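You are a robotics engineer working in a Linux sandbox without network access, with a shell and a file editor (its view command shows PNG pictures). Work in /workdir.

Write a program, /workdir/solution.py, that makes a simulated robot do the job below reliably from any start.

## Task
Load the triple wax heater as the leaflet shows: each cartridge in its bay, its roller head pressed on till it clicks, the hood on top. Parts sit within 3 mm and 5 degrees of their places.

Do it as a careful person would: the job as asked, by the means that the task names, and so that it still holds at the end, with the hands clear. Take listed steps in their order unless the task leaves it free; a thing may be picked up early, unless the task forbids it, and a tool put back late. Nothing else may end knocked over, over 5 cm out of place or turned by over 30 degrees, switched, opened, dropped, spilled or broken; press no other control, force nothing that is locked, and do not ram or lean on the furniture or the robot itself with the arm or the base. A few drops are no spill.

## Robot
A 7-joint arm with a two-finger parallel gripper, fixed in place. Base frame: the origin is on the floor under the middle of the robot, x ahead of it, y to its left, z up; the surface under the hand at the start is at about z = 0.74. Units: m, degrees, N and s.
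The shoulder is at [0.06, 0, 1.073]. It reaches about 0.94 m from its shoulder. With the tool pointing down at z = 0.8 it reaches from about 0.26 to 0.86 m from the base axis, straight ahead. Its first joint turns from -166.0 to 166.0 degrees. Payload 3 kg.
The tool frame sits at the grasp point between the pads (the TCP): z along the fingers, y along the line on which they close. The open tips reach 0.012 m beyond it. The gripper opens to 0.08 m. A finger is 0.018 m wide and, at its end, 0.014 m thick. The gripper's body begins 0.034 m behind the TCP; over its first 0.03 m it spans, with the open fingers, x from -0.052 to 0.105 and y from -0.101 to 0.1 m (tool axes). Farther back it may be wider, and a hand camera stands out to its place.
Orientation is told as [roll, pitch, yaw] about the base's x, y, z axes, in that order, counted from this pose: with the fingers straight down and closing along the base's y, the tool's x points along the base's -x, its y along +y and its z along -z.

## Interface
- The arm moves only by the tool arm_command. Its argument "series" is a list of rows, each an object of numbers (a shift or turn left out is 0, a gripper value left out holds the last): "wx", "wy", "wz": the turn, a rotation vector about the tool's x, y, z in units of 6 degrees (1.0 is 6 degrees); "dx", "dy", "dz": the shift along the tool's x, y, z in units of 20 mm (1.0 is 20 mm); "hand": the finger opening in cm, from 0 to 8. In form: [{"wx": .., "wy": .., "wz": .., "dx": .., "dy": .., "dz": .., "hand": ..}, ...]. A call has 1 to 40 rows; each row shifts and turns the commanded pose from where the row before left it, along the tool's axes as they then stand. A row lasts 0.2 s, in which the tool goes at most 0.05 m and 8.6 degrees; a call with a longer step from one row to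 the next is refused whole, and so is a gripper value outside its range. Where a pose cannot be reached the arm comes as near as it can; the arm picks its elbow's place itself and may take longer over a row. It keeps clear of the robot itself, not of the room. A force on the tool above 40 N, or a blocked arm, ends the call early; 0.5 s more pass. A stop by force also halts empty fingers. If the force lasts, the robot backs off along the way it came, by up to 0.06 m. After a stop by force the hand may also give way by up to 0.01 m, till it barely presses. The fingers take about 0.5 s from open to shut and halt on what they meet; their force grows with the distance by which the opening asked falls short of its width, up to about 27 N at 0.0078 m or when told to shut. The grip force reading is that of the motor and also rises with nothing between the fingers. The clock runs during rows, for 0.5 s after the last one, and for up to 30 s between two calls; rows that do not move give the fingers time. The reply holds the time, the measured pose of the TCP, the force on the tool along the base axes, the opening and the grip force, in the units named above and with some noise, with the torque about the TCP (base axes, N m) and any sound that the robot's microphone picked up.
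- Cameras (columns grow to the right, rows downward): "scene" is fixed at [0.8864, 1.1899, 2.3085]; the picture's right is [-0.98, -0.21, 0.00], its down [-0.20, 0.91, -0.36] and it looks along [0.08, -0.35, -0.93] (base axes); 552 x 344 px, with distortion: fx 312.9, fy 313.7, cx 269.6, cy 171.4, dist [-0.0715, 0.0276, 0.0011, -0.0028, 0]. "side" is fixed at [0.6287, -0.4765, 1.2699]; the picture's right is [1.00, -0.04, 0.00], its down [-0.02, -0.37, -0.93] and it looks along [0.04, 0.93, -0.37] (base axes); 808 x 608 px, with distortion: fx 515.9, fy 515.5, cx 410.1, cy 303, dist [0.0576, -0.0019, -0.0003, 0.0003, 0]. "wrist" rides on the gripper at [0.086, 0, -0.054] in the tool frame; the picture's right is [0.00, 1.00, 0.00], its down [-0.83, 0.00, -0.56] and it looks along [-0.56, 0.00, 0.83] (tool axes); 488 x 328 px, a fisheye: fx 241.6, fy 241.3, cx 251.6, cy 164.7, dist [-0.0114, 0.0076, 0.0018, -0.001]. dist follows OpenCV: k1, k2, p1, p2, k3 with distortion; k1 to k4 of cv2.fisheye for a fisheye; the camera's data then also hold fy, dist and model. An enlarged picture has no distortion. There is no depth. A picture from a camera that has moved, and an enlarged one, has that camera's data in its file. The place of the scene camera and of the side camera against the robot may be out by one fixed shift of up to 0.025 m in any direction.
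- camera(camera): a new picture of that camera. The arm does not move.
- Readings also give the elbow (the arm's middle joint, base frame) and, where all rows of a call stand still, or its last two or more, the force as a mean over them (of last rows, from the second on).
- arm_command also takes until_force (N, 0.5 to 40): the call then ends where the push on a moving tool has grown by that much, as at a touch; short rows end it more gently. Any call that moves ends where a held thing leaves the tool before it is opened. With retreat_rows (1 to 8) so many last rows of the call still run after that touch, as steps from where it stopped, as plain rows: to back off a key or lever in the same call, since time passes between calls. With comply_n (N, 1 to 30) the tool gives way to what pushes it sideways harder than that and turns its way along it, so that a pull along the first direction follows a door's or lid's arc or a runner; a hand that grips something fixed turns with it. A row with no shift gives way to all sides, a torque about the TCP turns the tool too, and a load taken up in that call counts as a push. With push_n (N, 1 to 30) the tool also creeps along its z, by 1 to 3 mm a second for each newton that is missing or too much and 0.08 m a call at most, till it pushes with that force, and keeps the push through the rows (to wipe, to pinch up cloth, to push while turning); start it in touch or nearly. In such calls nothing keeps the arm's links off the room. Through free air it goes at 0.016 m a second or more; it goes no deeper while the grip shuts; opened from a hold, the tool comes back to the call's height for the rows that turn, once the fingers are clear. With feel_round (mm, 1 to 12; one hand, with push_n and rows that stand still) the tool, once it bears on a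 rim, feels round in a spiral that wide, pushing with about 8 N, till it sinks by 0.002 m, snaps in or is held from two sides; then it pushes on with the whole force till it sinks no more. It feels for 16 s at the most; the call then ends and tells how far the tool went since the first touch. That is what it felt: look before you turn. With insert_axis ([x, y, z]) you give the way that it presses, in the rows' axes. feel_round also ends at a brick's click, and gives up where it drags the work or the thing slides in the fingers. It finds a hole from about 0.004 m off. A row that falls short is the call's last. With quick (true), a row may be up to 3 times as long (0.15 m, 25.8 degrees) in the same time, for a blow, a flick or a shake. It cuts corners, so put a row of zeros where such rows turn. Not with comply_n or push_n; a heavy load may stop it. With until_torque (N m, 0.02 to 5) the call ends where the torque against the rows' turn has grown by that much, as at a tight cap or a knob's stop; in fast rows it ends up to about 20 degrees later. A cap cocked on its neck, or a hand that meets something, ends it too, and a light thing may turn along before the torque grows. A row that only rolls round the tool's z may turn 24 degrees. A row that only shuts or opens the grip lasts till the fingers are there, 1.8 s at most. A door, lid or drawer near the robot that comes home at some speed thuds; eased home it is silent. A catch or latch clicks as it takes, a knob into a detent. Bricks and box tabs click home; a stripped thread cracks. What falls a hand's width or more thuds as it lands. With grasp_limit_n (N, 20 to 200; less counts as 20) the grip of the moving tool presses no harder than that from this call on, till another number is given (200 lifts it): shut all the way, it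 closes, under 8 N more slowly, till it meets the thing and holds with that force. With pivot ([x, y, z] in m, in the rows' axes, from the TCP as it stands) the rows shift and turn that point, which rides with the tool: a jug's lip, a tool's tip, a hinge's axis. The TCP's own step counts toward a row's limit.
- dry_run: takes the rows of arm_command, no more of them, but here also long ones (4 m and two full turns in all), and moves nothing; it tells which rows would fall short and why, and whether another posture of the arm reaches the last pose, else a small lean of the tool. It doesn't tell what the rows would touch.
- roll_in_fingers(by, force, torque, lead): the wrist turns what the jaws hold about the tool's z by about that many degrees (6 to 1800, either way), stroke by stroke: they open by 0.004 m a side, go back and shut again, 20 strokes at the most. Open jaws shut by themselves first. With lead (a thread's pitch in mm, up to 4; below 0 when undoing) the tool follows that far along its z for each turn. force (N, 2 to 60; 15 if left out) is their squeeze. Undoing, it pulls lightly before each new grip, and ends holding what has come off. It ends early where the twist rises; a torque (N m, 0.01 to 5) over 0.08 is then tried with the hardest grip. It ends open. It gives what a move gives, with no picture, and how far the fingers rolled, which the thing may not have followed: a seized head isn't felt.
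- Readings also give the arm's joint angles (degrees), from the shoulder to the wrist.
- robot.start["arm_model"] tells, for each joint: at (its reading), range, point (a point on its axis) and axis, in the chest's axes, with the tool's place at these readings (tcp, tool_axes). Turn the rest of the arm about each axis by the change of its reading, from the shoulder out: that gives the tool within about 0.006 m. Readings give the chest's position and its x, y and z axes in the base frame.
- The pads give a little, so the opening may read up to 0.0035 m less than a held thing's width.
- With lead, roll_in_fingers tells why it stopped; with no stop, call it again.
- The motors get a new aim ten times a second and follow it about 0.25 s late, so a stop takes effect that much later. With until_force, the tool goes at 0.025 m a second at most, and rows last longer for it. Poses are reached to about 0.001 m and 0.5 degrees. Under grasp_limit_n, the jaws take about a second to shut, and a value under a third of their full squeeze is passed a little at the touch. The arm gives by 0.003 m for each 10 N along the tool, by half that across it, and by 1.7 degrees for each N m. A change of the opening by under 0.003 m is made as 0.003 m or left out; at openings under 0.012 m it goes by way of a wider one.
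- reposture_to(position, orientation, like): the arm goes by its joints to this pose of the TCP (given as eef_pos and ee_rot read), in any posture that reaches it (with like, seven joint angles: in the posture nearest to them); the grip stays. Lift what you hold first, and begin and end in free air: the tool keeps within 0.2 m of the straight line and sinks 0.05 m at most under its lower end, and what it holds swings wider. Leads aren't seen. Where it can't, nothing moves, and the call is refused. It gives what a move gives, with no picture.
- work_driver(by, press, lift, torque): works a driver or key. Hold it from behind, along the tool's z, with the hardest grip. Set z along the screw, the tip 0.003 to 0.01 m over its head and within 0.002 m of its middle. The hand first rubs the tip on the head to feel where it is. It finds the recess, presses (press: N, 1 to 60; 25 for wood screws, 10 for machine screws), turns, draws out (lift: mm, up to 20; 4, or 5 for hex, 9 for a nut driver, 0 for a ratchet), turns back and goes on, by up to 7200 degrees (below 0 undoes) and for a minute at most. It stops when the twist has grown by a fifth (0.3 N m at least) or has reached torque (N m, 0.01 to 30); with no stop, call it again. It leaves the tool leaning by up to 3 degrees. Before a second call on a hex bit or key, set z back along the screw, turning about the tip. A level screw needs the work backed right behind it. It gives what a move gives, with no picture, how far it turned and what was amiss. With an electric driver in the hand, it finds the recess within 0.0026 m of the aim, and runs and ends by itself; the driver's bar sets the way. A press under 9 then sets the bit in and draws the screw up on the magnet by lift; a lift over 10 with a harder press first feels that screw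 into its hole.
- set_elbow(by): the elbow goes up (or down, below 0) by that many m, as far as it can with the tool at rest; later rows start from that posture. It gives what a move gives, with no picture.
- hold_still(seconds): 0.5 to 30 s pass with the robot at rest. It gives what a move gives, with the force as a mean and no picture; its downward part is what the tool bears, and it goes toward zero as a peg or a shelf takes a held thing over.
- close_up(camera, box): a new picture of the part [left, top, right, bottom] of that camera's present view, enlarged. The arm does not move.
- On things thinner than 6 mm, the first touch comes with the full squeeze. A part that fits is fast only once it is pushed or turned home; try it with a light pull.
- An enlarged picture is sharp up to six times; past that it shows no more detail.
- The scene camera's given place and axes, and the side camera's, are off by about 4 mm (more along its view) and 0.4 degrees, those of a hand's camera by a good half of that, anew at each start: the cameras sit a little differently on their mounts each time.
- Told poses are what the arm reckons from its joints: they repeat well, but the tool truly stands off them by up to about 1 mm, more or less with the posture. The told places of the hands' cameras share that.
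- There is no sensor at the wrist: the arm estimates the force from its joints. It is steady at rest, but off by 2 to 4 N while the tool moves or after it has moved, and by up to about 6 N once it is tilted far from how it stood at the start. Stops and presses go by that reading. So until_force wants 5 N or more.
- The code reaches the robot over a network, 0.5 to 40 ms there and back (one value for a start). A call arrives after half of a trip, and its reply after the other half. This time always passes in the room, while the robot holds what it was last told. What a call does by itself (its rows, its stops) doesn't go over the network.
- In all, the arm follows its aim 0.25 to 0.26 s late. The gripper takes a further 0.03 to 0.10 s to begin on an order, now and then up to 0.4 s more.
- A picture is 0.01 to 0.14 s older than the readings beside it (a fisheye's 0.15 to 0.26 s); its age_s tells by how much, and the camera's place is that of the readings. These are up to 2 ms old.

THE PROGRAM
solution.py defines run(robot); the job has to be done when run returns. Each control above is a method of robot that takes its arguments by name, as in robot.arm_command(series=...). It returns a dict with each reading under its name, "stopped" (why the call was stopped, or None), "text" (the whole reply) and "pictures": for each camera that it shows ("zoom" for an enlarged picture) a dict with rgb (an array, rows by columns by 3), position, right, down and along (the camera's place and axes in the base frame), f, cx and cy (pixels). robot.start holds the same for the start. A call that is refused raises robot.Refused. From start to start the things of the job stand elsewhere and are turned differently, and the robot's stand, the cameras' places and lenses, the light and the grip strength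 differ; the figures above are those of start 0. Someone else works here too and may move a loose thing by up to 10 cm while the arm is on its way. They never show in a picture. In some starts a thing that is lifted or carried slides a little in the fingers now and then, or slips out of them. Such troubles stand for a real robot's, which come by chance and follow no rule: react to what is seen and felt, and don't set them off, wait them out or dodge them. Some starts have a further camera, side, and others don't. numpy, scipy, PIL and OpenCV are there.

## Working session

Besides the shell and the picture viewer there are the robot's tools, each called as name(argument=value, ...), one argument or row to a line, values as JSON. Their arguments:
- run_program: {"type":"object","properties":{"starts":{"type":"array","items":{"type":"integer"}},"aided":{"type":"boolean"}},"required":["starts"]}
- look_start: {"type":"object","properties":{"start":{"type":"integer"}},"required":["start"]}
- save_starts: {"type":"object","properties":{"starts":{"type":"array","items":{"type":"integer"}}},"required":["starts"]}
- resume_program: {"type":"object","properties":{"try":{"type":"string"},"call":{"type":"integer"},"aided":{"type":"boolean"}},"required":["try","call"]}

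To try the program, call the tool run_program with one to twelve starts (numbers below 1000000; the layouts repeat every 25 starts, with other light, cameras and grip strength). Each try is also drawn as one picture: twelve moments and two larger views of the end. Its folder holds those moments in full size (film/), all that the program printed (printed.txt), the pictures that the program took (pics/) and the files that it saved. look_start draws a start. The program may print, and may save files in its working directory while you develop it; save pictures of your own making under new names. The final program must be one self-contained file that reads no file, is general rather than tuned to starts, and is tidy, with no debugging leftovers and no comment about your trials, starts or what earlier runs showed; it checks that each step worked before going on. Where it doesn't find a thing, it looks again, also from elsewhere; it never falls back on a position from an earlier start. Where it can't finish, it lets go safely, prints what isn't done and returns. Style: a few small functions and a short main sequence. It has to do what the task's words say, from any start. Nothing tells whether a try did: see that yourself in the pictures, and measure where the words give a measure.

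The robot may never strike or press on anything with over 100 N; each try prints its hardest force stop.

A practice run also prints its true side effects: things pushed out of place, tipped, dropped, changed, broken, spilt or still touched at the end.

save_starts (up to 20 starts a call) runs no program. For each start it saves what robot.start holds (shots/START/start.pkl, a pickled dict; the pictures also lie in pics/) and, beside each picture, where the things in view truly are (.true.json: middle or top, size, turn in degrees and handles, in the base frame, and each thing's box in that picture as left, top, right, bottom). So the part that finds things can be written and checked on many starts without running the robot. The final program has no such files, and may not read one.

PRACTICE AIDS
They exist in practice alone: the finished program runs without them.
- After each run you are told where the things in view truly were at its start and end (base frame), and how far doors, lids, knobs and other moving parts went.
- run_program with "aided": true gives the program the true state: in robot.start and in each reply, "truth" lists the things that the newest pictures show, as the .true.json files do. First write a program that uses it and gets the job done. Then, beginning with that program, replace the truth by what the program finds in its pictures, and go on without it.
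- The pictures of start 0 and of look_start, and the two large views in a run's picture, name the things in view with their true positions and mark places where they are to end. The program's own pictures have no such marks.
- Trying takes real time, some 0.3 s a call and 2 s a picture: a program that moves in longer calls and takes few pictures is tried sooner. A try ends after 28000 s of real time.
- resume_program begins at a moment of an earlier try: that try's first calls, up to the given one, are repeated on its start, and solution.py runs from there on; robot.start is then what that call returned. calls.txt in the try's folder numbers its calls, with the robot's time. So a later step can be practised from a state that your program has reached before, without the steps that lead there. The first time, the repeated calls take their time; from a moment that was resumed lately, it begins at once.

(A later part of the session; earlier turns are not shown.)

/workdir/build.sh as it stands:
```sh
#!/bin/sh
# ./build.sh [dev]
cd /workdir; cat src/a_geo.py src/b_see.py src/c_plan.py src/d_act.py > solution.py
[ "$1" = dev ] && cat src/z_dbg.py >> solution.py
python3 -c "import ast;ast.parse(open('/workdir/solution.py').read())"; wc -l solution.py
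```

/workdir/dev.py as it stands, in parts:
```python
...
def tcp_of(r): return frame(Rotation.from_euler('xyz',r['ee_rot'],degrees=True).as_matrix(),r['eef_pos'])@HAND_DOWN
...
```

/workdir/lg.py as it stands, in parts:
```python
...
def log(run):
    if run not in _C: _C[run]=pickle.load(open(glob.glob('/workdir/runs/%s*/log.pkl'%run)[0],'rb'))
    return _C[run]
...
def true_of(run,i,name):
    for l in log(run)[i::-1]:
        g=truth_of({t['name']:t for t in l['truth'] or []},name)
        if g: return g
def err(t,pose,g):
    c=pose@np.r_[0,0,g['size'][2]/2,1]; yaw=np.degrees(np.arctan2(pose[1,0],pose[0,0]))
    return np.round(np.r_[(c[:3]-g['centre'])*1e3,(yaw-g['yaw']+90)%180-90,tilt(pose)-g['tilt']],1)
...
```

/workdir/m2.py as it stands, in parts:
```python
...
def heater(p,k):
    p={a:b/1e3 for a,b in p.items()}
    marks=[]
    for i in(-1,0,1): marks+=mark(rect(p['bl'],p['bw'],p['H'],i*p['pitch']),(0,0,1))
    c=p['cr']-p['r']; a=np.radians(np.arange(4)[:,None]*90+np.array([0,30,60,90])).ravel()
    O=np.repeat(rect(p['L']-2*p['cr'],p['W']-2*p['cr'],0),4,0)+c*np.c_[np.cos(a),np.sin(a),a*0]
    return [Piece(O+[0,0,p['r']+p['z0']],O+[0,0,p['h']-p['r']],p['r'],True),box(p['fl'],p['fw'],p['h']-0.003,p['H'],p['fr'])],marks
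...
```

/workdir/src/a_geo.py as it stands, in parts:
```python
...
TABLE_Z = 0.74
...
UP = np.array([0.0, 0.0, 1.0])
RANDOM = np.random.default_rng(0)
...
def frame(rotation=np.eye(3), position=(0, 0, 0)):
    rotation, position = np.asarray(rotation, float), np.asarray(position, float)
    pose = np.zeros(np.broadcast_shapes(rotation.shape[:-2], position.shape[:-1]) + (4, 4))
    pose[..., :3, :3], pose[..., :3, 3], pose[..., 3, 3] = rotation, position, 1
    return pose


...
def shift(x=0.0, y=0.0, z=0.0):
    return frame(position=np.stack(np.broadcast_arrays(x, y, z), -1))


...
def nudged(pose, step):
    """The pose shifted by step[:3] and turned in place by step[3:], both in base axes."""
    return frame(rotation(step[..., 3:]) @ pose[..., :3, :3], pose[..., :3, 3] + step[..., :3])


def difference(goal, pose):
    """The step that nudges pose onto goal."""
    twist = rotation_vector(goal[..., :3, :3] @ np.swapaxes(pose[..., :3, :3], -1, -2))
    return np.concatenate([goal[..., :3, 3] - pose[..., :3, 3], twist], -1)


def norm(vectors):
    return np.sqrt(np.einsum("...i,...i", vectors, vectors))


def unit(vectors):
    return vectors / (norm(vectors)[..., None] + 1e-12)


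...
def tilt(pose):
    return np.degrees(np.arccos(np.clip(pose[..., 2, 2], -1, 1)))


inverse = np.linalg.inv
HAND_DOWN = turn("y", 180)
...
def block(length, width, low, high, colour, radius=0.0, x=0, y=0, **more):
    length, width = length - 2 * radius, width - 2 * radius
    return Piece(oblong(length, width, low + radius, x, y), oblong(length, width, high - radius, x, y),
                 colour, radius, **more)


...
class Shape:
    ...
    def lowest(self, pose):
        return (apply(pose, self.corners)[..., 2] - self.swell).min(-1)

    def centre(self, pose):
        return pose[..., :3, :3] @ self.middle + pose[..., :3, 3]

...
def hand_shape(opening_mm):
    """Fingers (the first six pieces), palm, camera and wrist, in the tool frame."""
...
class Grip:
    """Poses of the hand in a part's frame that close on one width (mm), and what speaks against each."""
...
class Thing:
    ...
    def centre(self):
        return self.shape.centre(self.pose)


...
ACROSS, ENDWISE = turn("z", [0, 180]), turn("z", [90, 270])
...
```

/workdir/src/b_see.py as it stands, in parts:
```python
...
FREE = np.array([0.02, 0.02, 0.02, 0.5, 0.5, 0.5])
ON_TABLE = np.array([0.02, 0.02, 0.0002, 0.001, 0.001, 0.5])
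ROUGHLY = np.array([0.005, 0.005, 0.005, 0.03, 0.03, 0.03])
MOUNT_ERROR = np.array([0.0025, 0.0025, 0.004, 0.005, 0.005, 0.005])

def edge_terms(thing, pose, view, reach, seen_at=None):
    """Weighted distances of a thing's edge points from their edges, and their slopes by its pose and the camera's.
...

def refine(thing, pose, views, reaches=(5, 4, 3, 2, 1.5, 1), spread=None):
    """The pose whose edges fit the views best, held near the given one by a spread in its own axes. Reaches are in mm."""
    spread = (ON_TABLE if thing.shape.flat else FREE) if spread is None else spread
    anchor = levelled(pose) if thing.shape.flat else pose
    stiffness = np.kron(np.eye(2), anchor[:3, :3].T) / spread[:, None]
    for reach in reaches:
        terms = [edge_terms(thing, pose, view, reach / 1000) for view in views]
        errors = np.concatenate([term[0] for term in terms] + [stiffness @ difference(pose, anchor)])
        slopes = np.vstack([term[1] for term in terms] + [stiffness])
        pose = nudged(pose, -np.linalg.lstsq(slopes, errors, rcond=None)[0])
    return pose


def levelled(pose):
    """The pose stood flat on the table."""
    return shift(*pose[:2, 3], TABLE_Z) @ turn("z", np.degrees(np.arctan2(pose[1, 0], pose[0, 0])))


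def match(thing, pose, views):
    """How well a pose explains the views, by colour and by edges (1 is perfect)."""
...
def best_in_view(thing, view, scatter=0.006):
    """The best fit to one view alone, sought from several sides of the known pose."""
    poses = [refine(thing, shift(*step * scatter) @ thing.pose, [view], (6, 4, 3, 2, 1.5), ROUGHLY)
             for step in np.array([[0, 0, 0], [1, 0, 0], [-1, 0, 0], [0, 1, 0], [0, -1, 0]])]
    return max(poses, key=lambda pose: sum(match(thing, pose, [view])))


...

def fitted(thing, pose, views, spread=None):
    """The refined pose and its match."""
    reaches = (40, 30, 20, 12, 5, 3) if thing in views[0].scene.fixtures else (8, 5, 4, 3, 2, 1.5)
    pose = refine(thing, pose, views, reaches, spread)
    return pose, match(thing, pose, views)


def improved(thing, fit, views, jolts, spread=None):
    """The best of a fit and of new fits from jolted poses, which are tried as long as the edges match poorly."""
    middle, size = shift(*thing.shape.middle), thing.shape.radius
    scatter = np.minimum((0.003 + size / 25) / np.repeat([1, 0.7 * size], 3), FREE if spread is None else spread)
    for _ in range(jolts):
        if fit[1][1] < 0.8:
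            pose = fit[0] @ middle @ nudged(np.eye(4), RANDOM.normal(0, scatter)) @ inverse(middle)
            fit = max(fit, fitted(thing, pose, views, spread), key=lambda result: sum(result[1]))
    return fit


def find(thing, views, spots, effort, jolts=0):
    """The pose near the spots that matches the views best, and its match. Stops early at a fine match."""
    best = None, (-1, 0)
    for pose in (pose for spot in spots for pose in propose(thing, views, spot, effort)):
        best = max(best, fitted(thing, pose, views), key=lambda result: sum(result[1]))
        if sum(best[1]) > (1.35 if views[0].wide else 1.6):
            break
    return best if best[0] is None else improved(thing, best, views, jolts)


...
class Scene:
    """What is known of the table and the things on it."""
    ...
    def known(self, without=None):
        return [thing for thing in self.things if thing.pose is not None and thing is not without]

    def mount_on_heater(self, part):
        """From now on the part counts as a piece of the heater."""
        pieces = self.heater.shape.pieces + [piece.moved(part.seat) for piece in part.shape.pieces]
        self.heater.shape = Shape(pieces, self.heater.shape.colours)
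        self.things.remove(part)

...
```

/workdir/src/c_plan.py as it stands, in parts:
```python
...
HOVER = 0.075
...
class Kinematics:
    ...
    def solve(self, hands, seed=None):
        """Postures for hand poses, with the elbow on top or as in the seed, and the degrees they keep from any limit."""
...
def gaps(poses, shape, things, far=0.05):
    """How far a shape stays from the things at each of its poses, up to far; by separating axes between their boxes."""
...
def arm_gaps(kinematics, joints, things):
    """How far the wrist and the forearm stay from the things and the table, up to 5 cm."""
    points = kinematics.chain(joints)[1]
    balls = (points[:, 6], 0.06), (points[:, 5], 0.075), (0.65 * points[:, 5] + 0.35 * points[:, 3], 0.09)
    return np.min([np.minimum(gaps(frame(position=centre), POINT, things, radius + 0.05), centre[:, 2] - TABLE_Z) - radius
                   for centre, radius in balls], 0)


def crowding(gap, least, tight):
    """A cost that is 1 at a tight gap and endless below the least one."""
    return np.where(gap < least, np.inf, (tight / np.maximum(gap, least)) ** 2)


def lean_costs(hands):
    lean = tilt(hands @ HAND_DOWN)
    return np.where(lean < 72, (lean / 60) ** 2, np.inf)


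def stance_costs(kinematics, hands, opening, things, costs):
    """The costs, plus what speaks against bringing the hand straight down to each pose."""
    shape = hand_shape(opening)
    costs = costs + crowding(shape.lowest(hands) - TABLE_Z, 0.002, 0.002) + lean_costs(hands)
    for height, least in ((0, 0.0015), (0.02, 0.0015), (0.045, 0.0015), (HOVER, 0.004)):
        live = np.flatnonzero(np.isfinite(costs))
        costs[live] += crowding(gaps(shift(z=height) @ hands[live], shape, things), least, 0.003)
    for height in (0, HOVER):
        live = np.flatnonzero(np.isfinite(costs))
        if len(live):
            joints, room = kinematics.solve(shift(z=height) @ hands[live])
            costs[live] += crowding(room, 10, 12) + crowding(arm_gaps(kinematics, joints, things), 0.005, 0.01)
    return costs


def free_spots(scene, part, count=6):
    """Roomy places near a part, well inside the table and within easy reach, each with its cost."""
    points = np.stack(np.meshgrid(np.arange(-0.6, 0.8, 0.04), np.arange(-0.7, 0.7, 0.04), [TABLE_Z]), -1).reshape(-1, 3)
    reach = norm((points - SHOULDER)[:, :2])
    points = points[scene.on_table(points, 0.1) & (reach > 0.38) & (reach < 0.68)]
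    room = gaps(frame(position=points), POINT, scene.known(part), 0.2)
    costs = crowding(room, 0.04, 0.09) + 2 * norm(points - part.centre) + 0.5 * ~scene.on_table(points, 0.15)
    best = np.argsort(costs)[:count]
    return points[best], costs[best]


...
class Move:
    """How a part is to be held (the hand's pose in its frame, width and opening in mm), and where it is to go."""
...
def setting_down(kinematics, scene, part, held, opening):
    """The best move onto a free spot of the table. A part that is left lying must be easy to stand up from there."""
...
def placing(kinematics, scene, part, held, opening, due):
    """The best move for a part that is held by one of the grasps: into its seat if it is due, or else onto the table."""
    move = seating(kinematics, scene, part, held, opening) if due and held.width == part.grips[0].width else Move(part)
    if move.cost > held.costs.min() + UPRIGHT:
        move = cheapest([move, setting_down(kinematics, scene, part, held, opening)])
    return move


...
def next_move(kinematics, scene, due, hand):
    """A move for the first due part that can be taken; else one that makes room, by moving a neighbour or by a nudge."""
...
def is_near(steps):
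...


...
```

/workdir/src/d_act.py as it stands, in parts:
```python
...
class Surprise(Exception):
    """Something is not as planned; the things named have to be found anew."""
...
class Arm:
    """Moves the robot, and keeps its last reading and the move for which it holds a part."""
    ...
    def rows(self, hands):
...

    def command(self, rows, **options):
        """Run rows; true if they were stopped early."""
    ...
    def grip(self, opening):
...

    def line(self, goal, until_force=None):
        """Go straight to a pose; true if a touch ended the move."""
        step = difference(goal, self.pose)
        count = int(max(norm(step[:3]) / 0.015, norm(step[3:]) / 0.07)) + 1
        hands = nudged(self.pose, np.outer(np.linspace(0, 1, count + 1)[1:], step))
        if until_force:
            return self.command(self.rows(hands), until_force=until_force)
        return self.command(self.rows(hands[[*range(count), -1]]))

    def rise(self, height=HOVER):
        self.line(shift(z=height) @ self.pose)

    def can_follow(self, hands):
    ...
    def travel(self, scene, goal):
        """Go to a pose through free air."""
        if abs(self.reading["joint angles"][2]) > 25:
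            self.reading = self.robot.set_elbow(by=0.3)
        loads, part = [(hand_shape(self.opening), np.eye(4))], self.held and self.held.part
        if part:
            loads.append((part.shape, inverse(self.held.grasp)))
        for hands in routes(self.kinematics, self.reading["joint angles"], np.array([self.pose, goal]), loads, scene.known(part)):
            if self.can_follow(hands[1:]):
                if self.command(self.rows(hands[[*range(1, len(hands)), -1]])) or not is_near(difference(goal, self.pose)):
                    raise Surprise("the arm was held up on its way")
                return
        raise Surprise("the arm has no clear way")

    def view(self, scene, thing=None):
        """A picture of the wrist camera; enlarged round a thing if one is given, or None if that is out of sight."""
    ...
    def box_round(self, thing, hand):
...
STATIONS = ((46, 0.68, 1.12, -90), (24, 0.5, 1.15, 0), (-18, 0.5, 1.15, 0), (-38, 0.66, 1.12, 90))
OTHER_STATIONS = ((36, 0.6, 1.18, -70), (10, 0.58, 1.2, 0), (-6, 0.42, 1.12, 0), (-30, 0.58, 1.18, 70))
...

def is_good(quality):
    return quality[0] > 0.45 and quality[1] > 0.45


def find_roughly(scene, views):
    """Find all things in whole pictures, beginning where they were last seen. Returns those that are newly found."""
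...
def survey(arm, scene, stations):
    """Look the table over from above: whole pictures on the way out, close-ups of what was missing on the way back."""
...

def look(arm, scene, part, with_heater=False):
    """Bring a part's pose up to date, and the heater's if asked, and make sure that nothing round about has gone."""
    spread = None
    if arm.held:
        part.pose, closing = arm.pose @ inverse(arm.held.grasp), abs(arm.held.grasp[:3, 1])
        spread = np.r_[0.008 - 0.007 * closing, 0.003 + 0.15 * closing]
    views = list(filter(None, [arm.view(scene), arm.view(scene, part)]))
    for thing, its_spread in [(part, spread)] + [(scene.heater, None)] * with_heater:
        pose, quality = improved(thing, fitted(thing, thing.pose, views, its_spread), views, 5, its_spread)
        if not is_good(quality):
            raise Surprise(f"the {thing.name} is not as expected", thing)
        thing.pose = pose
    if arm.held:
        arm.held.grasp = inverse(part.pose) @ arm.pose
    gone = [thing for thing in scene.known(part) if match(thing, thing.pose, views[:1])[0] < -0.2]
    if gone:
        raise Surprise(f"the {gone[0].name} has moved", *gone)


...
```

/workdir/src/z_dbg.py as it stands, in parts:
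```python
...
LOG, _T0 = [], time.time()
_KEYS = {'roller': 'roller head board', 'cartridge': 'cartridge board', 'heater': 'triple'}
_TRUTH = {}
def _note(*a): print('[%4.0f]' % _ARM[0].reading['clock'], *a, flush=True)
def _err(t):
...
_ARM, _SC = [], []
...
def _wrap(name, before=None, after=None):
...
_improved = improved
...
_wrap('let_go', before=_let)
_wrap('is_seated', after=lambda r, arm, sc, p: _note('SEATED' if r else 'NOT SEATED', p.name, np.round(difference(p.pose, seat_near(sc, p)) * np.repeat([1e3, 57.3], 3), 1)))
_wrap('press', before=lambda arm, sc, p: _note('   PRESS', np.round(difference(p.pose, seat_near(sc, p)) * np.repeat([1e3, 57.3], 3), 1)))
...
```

View /workdir/v/a.png

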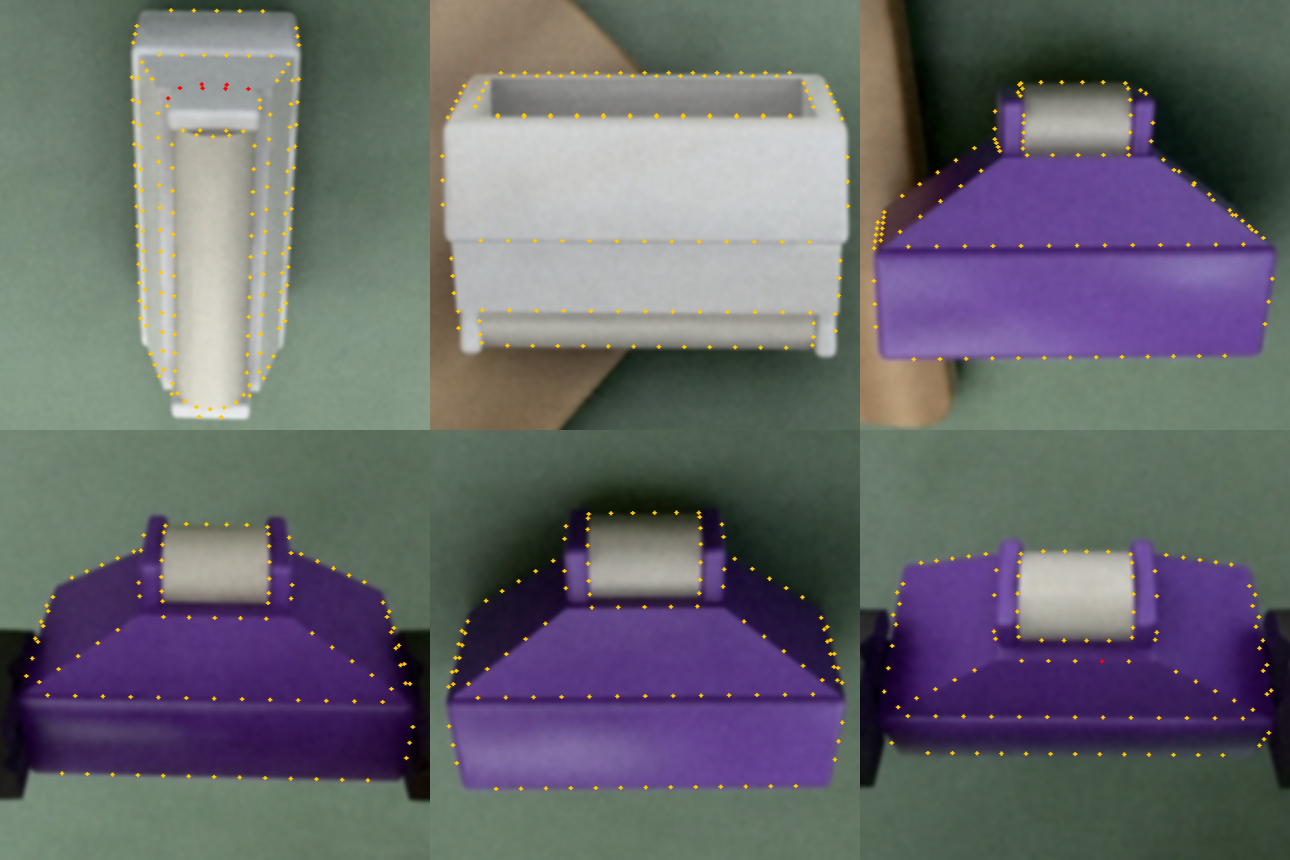

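```bash
cd /workdir && python3 - <<'E'
b=open('src/b_see.py').read()
old=b[b.index('def refine(thing'):b.index('def levelled')]
new='''def tether(pose, pivot, spread):
    """The stiffness that ties a pose to where it is, by a spread along and round the axes of the pivot's frame."""
    lever = np.cross(np.eye(3), pivot[:3, 3] - pose[:3, 3]).T
    return np.kron(np.eye(2), pivot[:3, :3].T) @ np.block([[np.eye(3), lever], [0 * lever, np.eye(3)]]) / spread[:, None]


def refine(thing, pose, views, reaches, stiffness=None):
    """The pose whose edges fit the views best, held near the given one by a stiffness. Reaches are in mm."""
    anchor = levelled(pose) if thing.shape.flat and stiffness is None else pose
    if stiffness is None:
        stiffness = np.diag(1 / (ON_TABLE if thing.shape.flat else FREE))
    for reach in reaches:
        terms = [edge_terms(thing, pose, view, reach / 1000) for view in views]
        errors = np.concatenate([term[0] for term in terms] + [stiffness @ difference(pose, anchor)])
        slopes = np.vstack([term[1] for term in terms] + [stiffness])
        pose = nudged(pose, -np.linalg.lstsq(slopes, errors, rcond=None)[0])
    return pose


'''
b=b.replace(old,new)
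b=b.replace("[view], (6, 4, 3, 2, 1.5), ROUGHLY)","[view], (6, 4, 3, 2, 1.5), np.diag(1 / ROUGHLY))")
old=b[b.index('def fitted(thing'):b.index('def find(thing')]
new='''def fitted(thing, pose, views, stiffness=None):
    """The refined pose and its match."""
    reaches = (40, 30, 20, 12, 5, 3) if thing in views[0].scene.fixtures else (8, 5, 4, 3, 2, 1.5)
    pose = refine(thing, pose, views, reaches, stiffness)
    return pose, match(thing, pose, views)


def improved(thing, fit, views, jolts, stiffness=None, margin=0.0):
    """A fit, or one from a jolted pose that beats it by the margin; jolts are tried as long as the edges match poorly."""
    size = thing.shape.radius
    loose = tether(fit[0], frame(position=thing.shape.centre(fit[0])), (0.003 + size / 25) / np.repeat([1, 0.7 * size], 3))
    both = loose if stiffness is None else np.vstack([loose, stiffness])
    for _ in range(jolts):
        if fit[1][1] < 0.8:
            jolt = np.linalg.lstsq(both, RANDOM.normal(size=len(both)), rcond=None)[0]
            other = fitted(thing, nudged(fit[0], jolt), views, stiffness)
            fit = other if sum(other[1]) > sum(fit[1]) + margin else fit
    return fit


'''
b=b.replace(old,new)
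b=b.replace('''MOUNT_ERROR = ''','''RESTING = np.array([0.02, 0.02, 0.0001, 0.01, 0.01, 0.01])
IN_FINGERS = np.array([0.0002, 0.002, 0.005, 0.003, 0.1, 0.003])
IN_SEAT = np.array([0.00005, 0.00005, 0.02, 0.0003, 0.0003, 0.0003])
MOUNT_ERROR = ''')
open('src/b_see.py','w').write(b)

d=open('src/d_act.py').read()
d=d.replace('''    def line(self, goal, until_force=None):
        """Go straight to a pose; true if a touch ended the move."""
        step = difference(goal, self.pose)
        count = int(max(norm(step[:3]) / 0.015, norm(step[3:]) / 0.07)) + 1
        hands = nudged(self.pose, np.outer(np.linspace(0, 1, count + 1)[1:], step))
        if until_force:
            return self.command(self.rows(hands), until_force=until_force)
        return self.command(self.rows(hands[[*range(count), -1]]))

    def rise(self, height=HOVER):
        self.line(shift(z=height) @ self.pose)
''','''    def line(self, goal, until_force=9):
        """Go straight to a pose, slowly and only until a touch if a force is given; returns how far it stays short."""
        step = difference(goal, self.pose)
        count = int(max(norm(step[:3]) / 0.015, norm(step[3:]) / 0.07)) + 1
        hands = nudged(self.pose, np.outer(np.r_[np.linspace(0, 1, count + 1)[1:], 1], step))
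        self.command(self.rows(hands), **({"until_force": until_force} if until_force else {}))
        return norm(difference(goal, self.pose)[:3])

    def rise(self, height=HOVER):
        self.line(shift(z=height) @ self.pose, None)
''')
d=d.replace('''        if abs(self.reading["joint angles"][2]) > 25:
''','''        if abs(self.reading["joint angles"][2]) > 30 and self.reading["joint angles"][1] > 10:
''')
d=d.replace('''def is_good(quality):
    return quality[0] > 0.45 and quality[1] > 0.45


''','')
old=d[d.index('def look(arm'):]
new='''def look(arm, scene, part):
    """A whole picture and a close-up of a part, after making sure that nothing round about has gone."""
    views = list(filter(None, [arm.view(scene), arm.view(scene, part)]))
    gone = [thing for thing in scene.known(part) if match(thing, thing.pose, views[:1])[0] < -0.2]
    if gone:
        raise Surprise(f"the {gone[0].name} has moved", *gone)
    return views


def refit(thing, views, stiffness=None):
    """Bring a thing's pose up to date; false if the views do not show it there."""
    pose, quality = improved(thing, fitted(thing, thing.pose, views, stiffness), views, 5, stiffness, 0.08)
    if sum(quality) < 1.05 or quality[1] < 0.6:
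        return False
    thing.pose = pose
    return True


def confirm(thing, views, stiffness=None):
    if not refit(thing, views, stiffness):
        raise Surprise(f"the {thing.name} is not as expected", thing)


def look_at_loose(arm, scene, part):
    """Measure a loose part. One view tells its distance poorly, so it is held to the table or board that it rests on."""
    views, before = look(arm, scene, part), part.shape.lowest(part.pose)
    confirm(part, views)
    base = part.shape.lowest(part.pose)
    for level in (TABLE_Z, TABLE_Z + 0.009):
        if abs((before + base) / 2 - level) < 0.0035:
            part.pose = shift(z=level - base) @ part.pose
            part.pose = refine(part, part.pose, views, (4, 3, 2, 1.5), tether(part.pose, frame(position=part.centre), RESTING))


def look_at_held(arm, scene, move):
    """Measure how the held part sits in the fingers, and the heater if it is to go there."""
    part, hand = move.part, arm.pose
    part.pose, level = hand @ inverse(move.grasp), unit(np.cross(hand[:3, 1], UP))
    views, pivot = look(arm, scene, part), frame(np.c_[level, hand[:3, 1], np.cross(level, hand[:3, 1])], hand[:3, 3])
    confirm(part, views, tether(part.pose, pivot, IN_FINGERS))
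    move.grasp = inverse(part.pose) @ hand
    if move.seats:
        confirm(scene.heater, views)
        move.goal = seat_near(scene, part)


def seat_near(scene, part):
    """The part's seat, facing the way that the part does."""
    return max(scene.heater.pose @ part.seat @ ACROSS, key=lambda seat: seat[:3, 0] @ part.pose[:3, 0])


# ---------------------------------------------------------------- handling


def approach(arm, scene, due):
    """Bring the hand over the part that is to move next; returns the move once a look from there bears it out."""
    seen = None
    for _ in range(6):
        move = next_move(arm.kinematics, scene, due, arm.pose)
        if move.goal is None:
            raise Surprise(f"there is no way to take the {move.part.name}", move.part)
        hand = move.part.pose @ move.grasp
        if abs(arm.opening - move.opening) > 2:
            arm.grip(move.opening)
        if move.part is seen and is_near(difference(shift(z=HOVER) @ hand, arm.pose)):
            arm.line(shift(z=0.05) @ hand, None)
            return move
        move.part.mishaps.append(hand)
        arm.travel(scene, shift(z=HOVER) @ hand)
        move.part.mishaps.pop()
        look_at_loose(arm, scene, move.part)
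        seen = move.part
    raise Surprise(f"no grasp of the {seen.name} holds up to a look", seen)


def take(arm, move):
    """Lower the hand round the part, shut it, and lift the part; or slide the part, if the move is a nudge."""
    part, hand = move.part, move.part.pose @ move.grasp
    part.mishaps.append(hand)
    if arm.line(hand) > 0.004:
        raise Surprise(f"the hand met something on its way down to the {part.name}", part)
    part.moved = True
    if move.width == 0:
        arm.line(move.goal @ move.grasp, 12)
        arm.line(nudged(arm.pose, 0.005 * unit(difference(hand, arm.pose) * [1, 1, 0, 0, 0, 0])))
        raise Surprise(f"the {part.name} has been slid aside", part)
    arm.grip(0)
    if not -5 < arm.opening - move.width < 3 or arm.line(shift(z=0.02) @ hand, 7) > 0.005:
        arm.line(hand)
        arm.grip(move.opening)
        raise Surprise(f"the {part.name} does not come up as planned", part)
    part.mishaps.pop()
    arm.held = move
    arm.rise(HOVER - 0.02)


def carry(arm, scene, due):
    """Bring the held part over its goal, which is chosen anew if it no longer suits the way the part sits in the fingers."""
    for _ in range(4):
        move = arm.held
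        above = shift(z=HOVER + move.part.depth * move.seats)
        arm.travel(scene, above @ move.goal @ move.grasp)
        look_at_held(arm, scene, move)
        held = Grip(move.width, move.grasp[None], np.zeros(1))
        suits = np.isfinite(stance_costs(arm.kinematics, move.goal @ held.grasps, move.opening, scene.known(move.part), held.costs, 0.5))
        if suits[0] and is_near(difference(above @ move.goal @ move.grasp, arm.pose)):
            return move
        if not suits[0]:
            other = placing(arm.kinematics, scene, move.part, held, move.opening, move.part in due)
            arm.held = move if other.goal is None else other
    raise Surprise(f"there is no way to place the {move.part.name}")


def let_go(arm):
    """Take the load off the hand, open it and rise."""
    move, arm.held = arm.held, None
    if arm.reading["force"][2] > 6:
        arm.rise((arm.reading["force"][2] - 3) / 2000)
    arm.grip(move.opening)
    arm.rise()


def set_down(arm, move):
    arm.line(shift(z=0.03) @ move.goal @ move.grasp, None)
    arm.line(shift(z=-0.0005) @ move.goal @ move.grasp, 6)
    let_go(arm)
    move.part.pose = levelled(move.goal) if tilt(move.goal) < 45 else move.goal


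def push_home(arm, scene, move):
    """Line the held part up just over its seat and push it in; after a miss, lift it and look again."""
    part, over = move.part, shift(z=move.part.depth + 0.007)
    for attempt in range(4):
        for _ in range(3):
            if arm.line(over @ move.goal @ move.grasp) > 0.012:
                raise Surprise(f"the {part.name} met something on its way down", scene.heater)
            look_at_held(arm, scene, move)
            if norm(difference(over @ move.goal, part.pose) * [1, 1, 0.3, 0.05, 0.05, 0.05]) < 0.002:
                break
        hand = move.goal @ shift(x=(0, 0, 0.0018, -0.0018)[attempt]) @ move.grasp
        arm.line(over @ hand)
        arm.line(shift(z=-0.002 - part.force / 1800) @ hand, part.force)
        proud = arm.pose[2, 3] - hand[2, 3]
        if proud < min(part.depth - 0.0025, 0.6 * part.depth + 0.02):
            let_go(arm)
            part.pose = shift(z=max(proud, 0)) @ move.goal
            return
        arm.rise(0.01 + max(arm.reading["force"][2], 0) / 2000)
    raise Surprise(f"the {part.name} does not go into its seat")


def is_started(scene, part):
    """Whether a part has gone so far into its seat that it is to be pressed, and no longer pulled."""
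    seat = seat_near(scene, part)
    off, size = difference(part.pose, seat), part.shape.radius
    return norm((part.centre - part.shape.centre(seat))[:2]) < 0.005 and norm(off[3:]) * size < 0.008 and off[2] < part.depth - 0.002


def press(arm, scene, part):
    """Press on a part's top with the fingertips; returns how far it then stands above its seat."""
    seat = seat_near(scene, part)
    top = seat @ shift(z=(part.shape.corners[:, 2] + part.shape.swell).max() + 0.0122) @ ACROSS @ HAND_DOWN
    hand = min(top, key=lambda hand: norm(difference(hand, arm.pose)[3:]))
    arm.grip(0)
    arm.travel(scene, shift(z=part.depth + 0.02) @ hand)
    arm.line(shift(z=-0.02) @ hand, 34)
    proud = arm.pose[2, 3] - hand[2, 3]
    arm.rise()
    return proud


def settle(arm, scene, part):
    """Make sure that a part which has gone into its seat is all the way home, and press it there if not."""
    seat = seat_near(scene, part)
    part.pose = shift(z=max(part.pose[2, 3] - seat[2, 3], 0)) @ seat
    views = look(arm, scene, part) if arm.box_round(part, arm.pose) else []
    if views:
        confirm(scene.heater, views)
        part.pose = seat_near(scene, part) @ inverse(seat) @ part.pose
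        seat = seat_near(scene, part)
    home = views and refit(part, views, tether(part.pose, seat, IN_SEAT)) and part.pose[2, 3] - seat[2, 3] < 0.0022
    if not home and (part.force < 10 or not any(abs(press(arm, scene, part)) < 0.0025 for _ in range(2))):
        raise Surprise(f"the {part.name} is not home", part)
    scene.mount_on_heater(part)


def recover(arm, scene):
    """Get the hand free and empty: a held part is set down on a free spot, or else where it is."""
    move = arm.held
    arm.rise()
    if move:
        move.part.pose = arm.pose @ inverse(move.grasp)
        safe = setting_down(arm.kinematics, scene, move.part, Grip(move.width, move.grasp[None], np.zeros(1)), move.opening)
        if safe.goal is not None:
            arm.travel(scene, shift(z=HOVER) @ safe.goal @ move.grasp)
        drop = move.part.shape.lowest(arm.pose @ inverse(move.grasp)) - TABLE_Z
        arm.line(shift(z=-drop - 0.01) @ arm.pose, 6)
        let_go(arm)
        move.part.pose = None


def advance(arm, scene, due):
    """One step toward getting the due parts into their seats."""
    if scene.in_doubt:
        survey(arm, scene, STATIONS)
    if any(thing.pose is None for thing in due + [scene.heater]):
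        survey(arm, scene, OTHER_STATIONS)
    found = [part for part in due if part.pose is not None]
    if not found or scene.heater.pose is None:
        raise Surprise("not all that is needed is in sight")
    for part in found:
        if is_started(scene, part):
            return settle(arm, scene, part)
    take(arm, approach(arm, scene, sorted(found, key=lambda part: not part.moved)))
    move = carry(arm, scene, found)
    if move.seats:
        push_home(arm, scene, move)
    else:
        set_down(arm, move)


def load_heater(arm, scene):
    """Work through the leaflet's steps; after a surprise, get free and look the table over again."""
    surprises = 0
    for _ in range(90):
        steps = [[part for part in parts if part in scene.things] for parts in (scene.cartridges, scene.heads, [scene.hood])]
        if not any(steps) or surprises > 20:
            return
        try:
            if scene.in_doubt and surprises:
                recover(arm, scene)
                for thing in lost:
                    thing.pose = None
            advance(arm, scene, next(filter(None, steps)))
        except Surprise as surprise:
            print(f"Looking again: {surprise}.")
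            scene.in_doubt, surprises, lost = True, surprises + 1, surprise.lost


def run(robot):
    arm, scene = Arm(robot), Scene()
    load_heater(arm, scene)
    recover(arm, scene)
    left = [thing.name for thing in scene.things if isinstance(thing, Part)]
    print(f"Not installed: {', '.join(left)}." if left else "The heater is loaded.")
'''
d=d.replace(old,new)
open('src/d_act.py','w').write(d)

c=open('src/c_plan.py').read()
old=c[c.index('def stance_costs'):c.index('def free_spots')]
new='''def stance_costs(kinematics, hands, opening, things, costs, strictness=1.0):
    """The costs, plus what speaks against bringing the hand straight down to each pose."""
    shape = hand_shape(opening)
    costs = costs + crowding(shape.lowest(hands) - TABLE_Z, 0.002 * (4 * strictness - 3), 0.002) + lean_costs(hands, 80 - 8 * strictness)
    for height, least in ((0, 0.0015), (0.02, 0.0015), (0.045, 0.0015), (HOVER, 0.004)):
        live = np.flatnonzero(np.isfinite(costs))
        costs[live] += crowding(gaps(shift(z=height) @ hands[live], shape, things), least * strictness, 0.003)
    for height in (0, HOVER):
        live = np.flatnonzero(np.isfinite(costs))
        if len(live):
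            joints, room = kinematics.solve(shift(z=height) @ hands[live])
            costs[live] += crowding(room, 10 * strictness, 12) + crowding(arm_gaps(kinematics, joints, things), 0.005 * strictness, 0.01)
    return costs


'''
c=c.replace(old,new)
c=c.replace('''def lean_costs(hands):
    lean = tilt(hands @ HAND_DOWN)
    return np.where(lean < 72,''','''def lean_costs(hands, limit=72):
    lean = tilt(hands @ HAND_DOWN)
    return np.where(lean < limit,''')
c=c.replace("(tight / np.maximum(gap, least)) ** 2","(tight / np.maximum(gap, 1e-4)) ** 2")
open('src/c_plan.py','w').write(c)

z=open('src/z_dbg.py').read()
z=z.replace("def improved(thing, fit, views, jolts, spread=None):\n    old = thing.pose; r = _improved(thing, fit, views, jolts, spread)","def improved(thing, fit, views, jolts, *more):\n    old = thing.pose; r = _improved(thing, fit, views, jolts, *more)")
z=z[:z.index("_wrap('is_seated'")]+'''_wrap('settle', after=lambda r, arm, sc, p: _note('SEATED', p.name, 'dz %.1f' % ((p.pose[2, 3] - seat_near(sc, p)[2, 3]) * 1e3)))
_wrap('press', after=lambda r, arm, sc, p: _note('   PRESS -> %.1f' % (r * 1e3)))
_wrap('look_at_loose', after=lambda r, arm, sc, p: _err(p) and _note('   rested', _err(p)))
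_N = [0]
class _Enough(Exception): pass
def _cap(arm, sc):
    _N[0] += 1
    if _N[0] > MAX_SURPRISES or arm.reading['clock'] > 1300: raise _Enough
_wrap('recover', before=_cap)
MAX_SURPRISES = 4
_run = run
def run(robot):
    try: _run(robot)
    except _Enough: print('DEV CAP; left:', [t.name for t in _SC[0].things if isinstance(t, Part)])
    except Exception: traceback.print_exc()
    finally:
        for l in LOG: l['pic'] = dict(l['pic'], rgb=cv2.imencode('.png', l['pic']['rgb'])[1])
        pickle.dump(LOG, open('log.pkl', 'wb')); open('full.txt', 'w').write('\\n'.join(_OUT))
        _print('\\n'.join(l for l in _OUT if l.startswith(('Looking', 'The heater', 'Not inst', 'DEV'))), 'real %.0f cpu %.0f' % (time.time() - _T0, time.process_time()))
'''
z=z.replace("_TRUTH = {}\n","_TRUTH, _OUT, _print = {}, [], print\ndef print(*a, **k): _OUT.append(' '.join(map(str, a)))\n")
open('src/z_dbg.py','w').write(z)
E
./build.sh dev; cat > t3.py <<'E'
from lg import *
# replay close looks of run 014 with the new constrained fits
class A: pass
def replay(i,name,kind):
    L=log('014'); sc,V=views('014',[i-2,i-1]); p=thing(sc,name); a=A(); a.pose=tcp_of(L[i-1]['r']); globals()['look']=lambda *k:V
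    import dev; dev.look=lambda *k:V
    g=true_of('014',i-1,p.name)
    try:
        if kind=='loose': look_at_loose(a,sc,p)
        elif kind=='held': look_at_held(a,sc,Move(p,L[i-1]['held'][1]))
        else:
            confirm(sc.heater,V); p.pose=seat=seat_near(sc,p); ok=refit(p,V,tether(p.pose,seat,IN_SEAT)); print(ok,'dz %.1f'%((p.pose[2,3]-seat[2,3])*1e3),end=' ')
    except Surprise as s: print(s,end=' ')
    print(i,name,kind,err(p,p.pose,g),np.round(match(p,p.pose,V),2))
for i,n,k in [(390,'wide','loose'),(405,'wide','loose'),(494,'narrow','loose'),(380,'wide','loose'),(382,'wide','held'),(394,'wide','held'),(409,'wide','held'),(498,'narrow','held'),(33,'honey','seat'),(45,'rose','seat'),(84,'aloe','seat'),(220,'aloe','seat'),(411,'wide','seat'),(413,'wide','seat'),(500,'narrow','seat'),(502,'narrow','seat')]: replay(i,n,k)
E
python3 t3.py
```

```text
1535 solution.py
390 wide loose [ 0.5 -1.1  0.7  0.3  0.4] [0.75 0.83]
405 wide loose [-0.9  0.1  0.9  0.   0.9] [0.61 0.8 ]
494 narrow loose [ 0.  -0.8  0.7  0.2  0.7] [0.83 0.82]
380 wide loose [ 0.3  0.6  0.2 -0.2  0.3] [0.87 0.92]
382 wide held [ 2.2 -0.8 -1.   0.1 -0.3] [0.39 0.9 ]
394 wide held [ 3.3 -0.2  1.6 -0.2 -0.7] [0.43 0.79]
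409 wide held [ 2.4 -0.3  1.   0.7 -0.3] [0.54 0.77]
498 narrow held [ 1.8  0.2  0.1  0.4 -0.9] [0.74 0.9 ]
True dz 0.4 33 honey seat [ 1.5 -0.4  0.6  0.3  0. ] [0.76 0.87]
True dz 0.4 45 rose seat [ 2.  -0.1  0.5 -0.7  0. ] [0.8  0.91]
True dz 0.2 84 aloe seat [ 1.3  0.1  0.4 -0.  -1. ] [0.73 0.88]
True dz 0.2 220 aloe seat [ 1.1  0.7  0.5  0.1 -1. ] [0.71 0.8 ]
True dz 0.3 411 wide seat [ 1.9  0.3 -0.1  0.9  0. ] [0.68 0.8 ]
True dz 1.3 413 wide seat [1.8 0.4 1.9 0.9 0. ] [0.71 0.77]
True dz 0.2 500 narrow seat [ 1.2  0.5 -0.1  0.1 -1. ] [0.81 0.81]
True dz 0.0 502 narrow seat [1.2 0.7 0.7 0.1 0. ] [0.82 0.78]
```

```bash
cd /workdir && ls && wc -l src/*.py solution.py && cat build.sh
```

```text
az.py
build.sh
colours.npy
dev.py
explib.py
fits
harvest.py
kin.py
learn.py
lg.py
m1.py
m2.py
m3.py
m4.py
m5.py
meas.py
mo.py
mont.py
pics
runs
shots
sidecam.pkl
solution.py
src
start0
surv.py
survey_collect.py
t1.py
t2.py
t3.py
t_cal.py
t_cls.py
t_lf.py
t_plan.py
t_see.py
t_w2.py
t_why.py
tab.py
v
   309 src/a_geo.py
   447 src/b_see.py
   272 src/c_plan.py
   426 src/d_act.py
    81 src/z_dbg.py
  1535 solution.py
  3070 total
#!/bin/sh
# ./build.sh [dev]
cd /workdir; cat src/a_geo.py src/b_see.py src/c_plan.py src/d_act.py > solution.py
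[ "$1" = dev ] && cat src/z_dbg.py >> solution.py
python3 -c "import ast;ast.parse(open('/workdir/solution.py').read())"; wc -l solution.py
```

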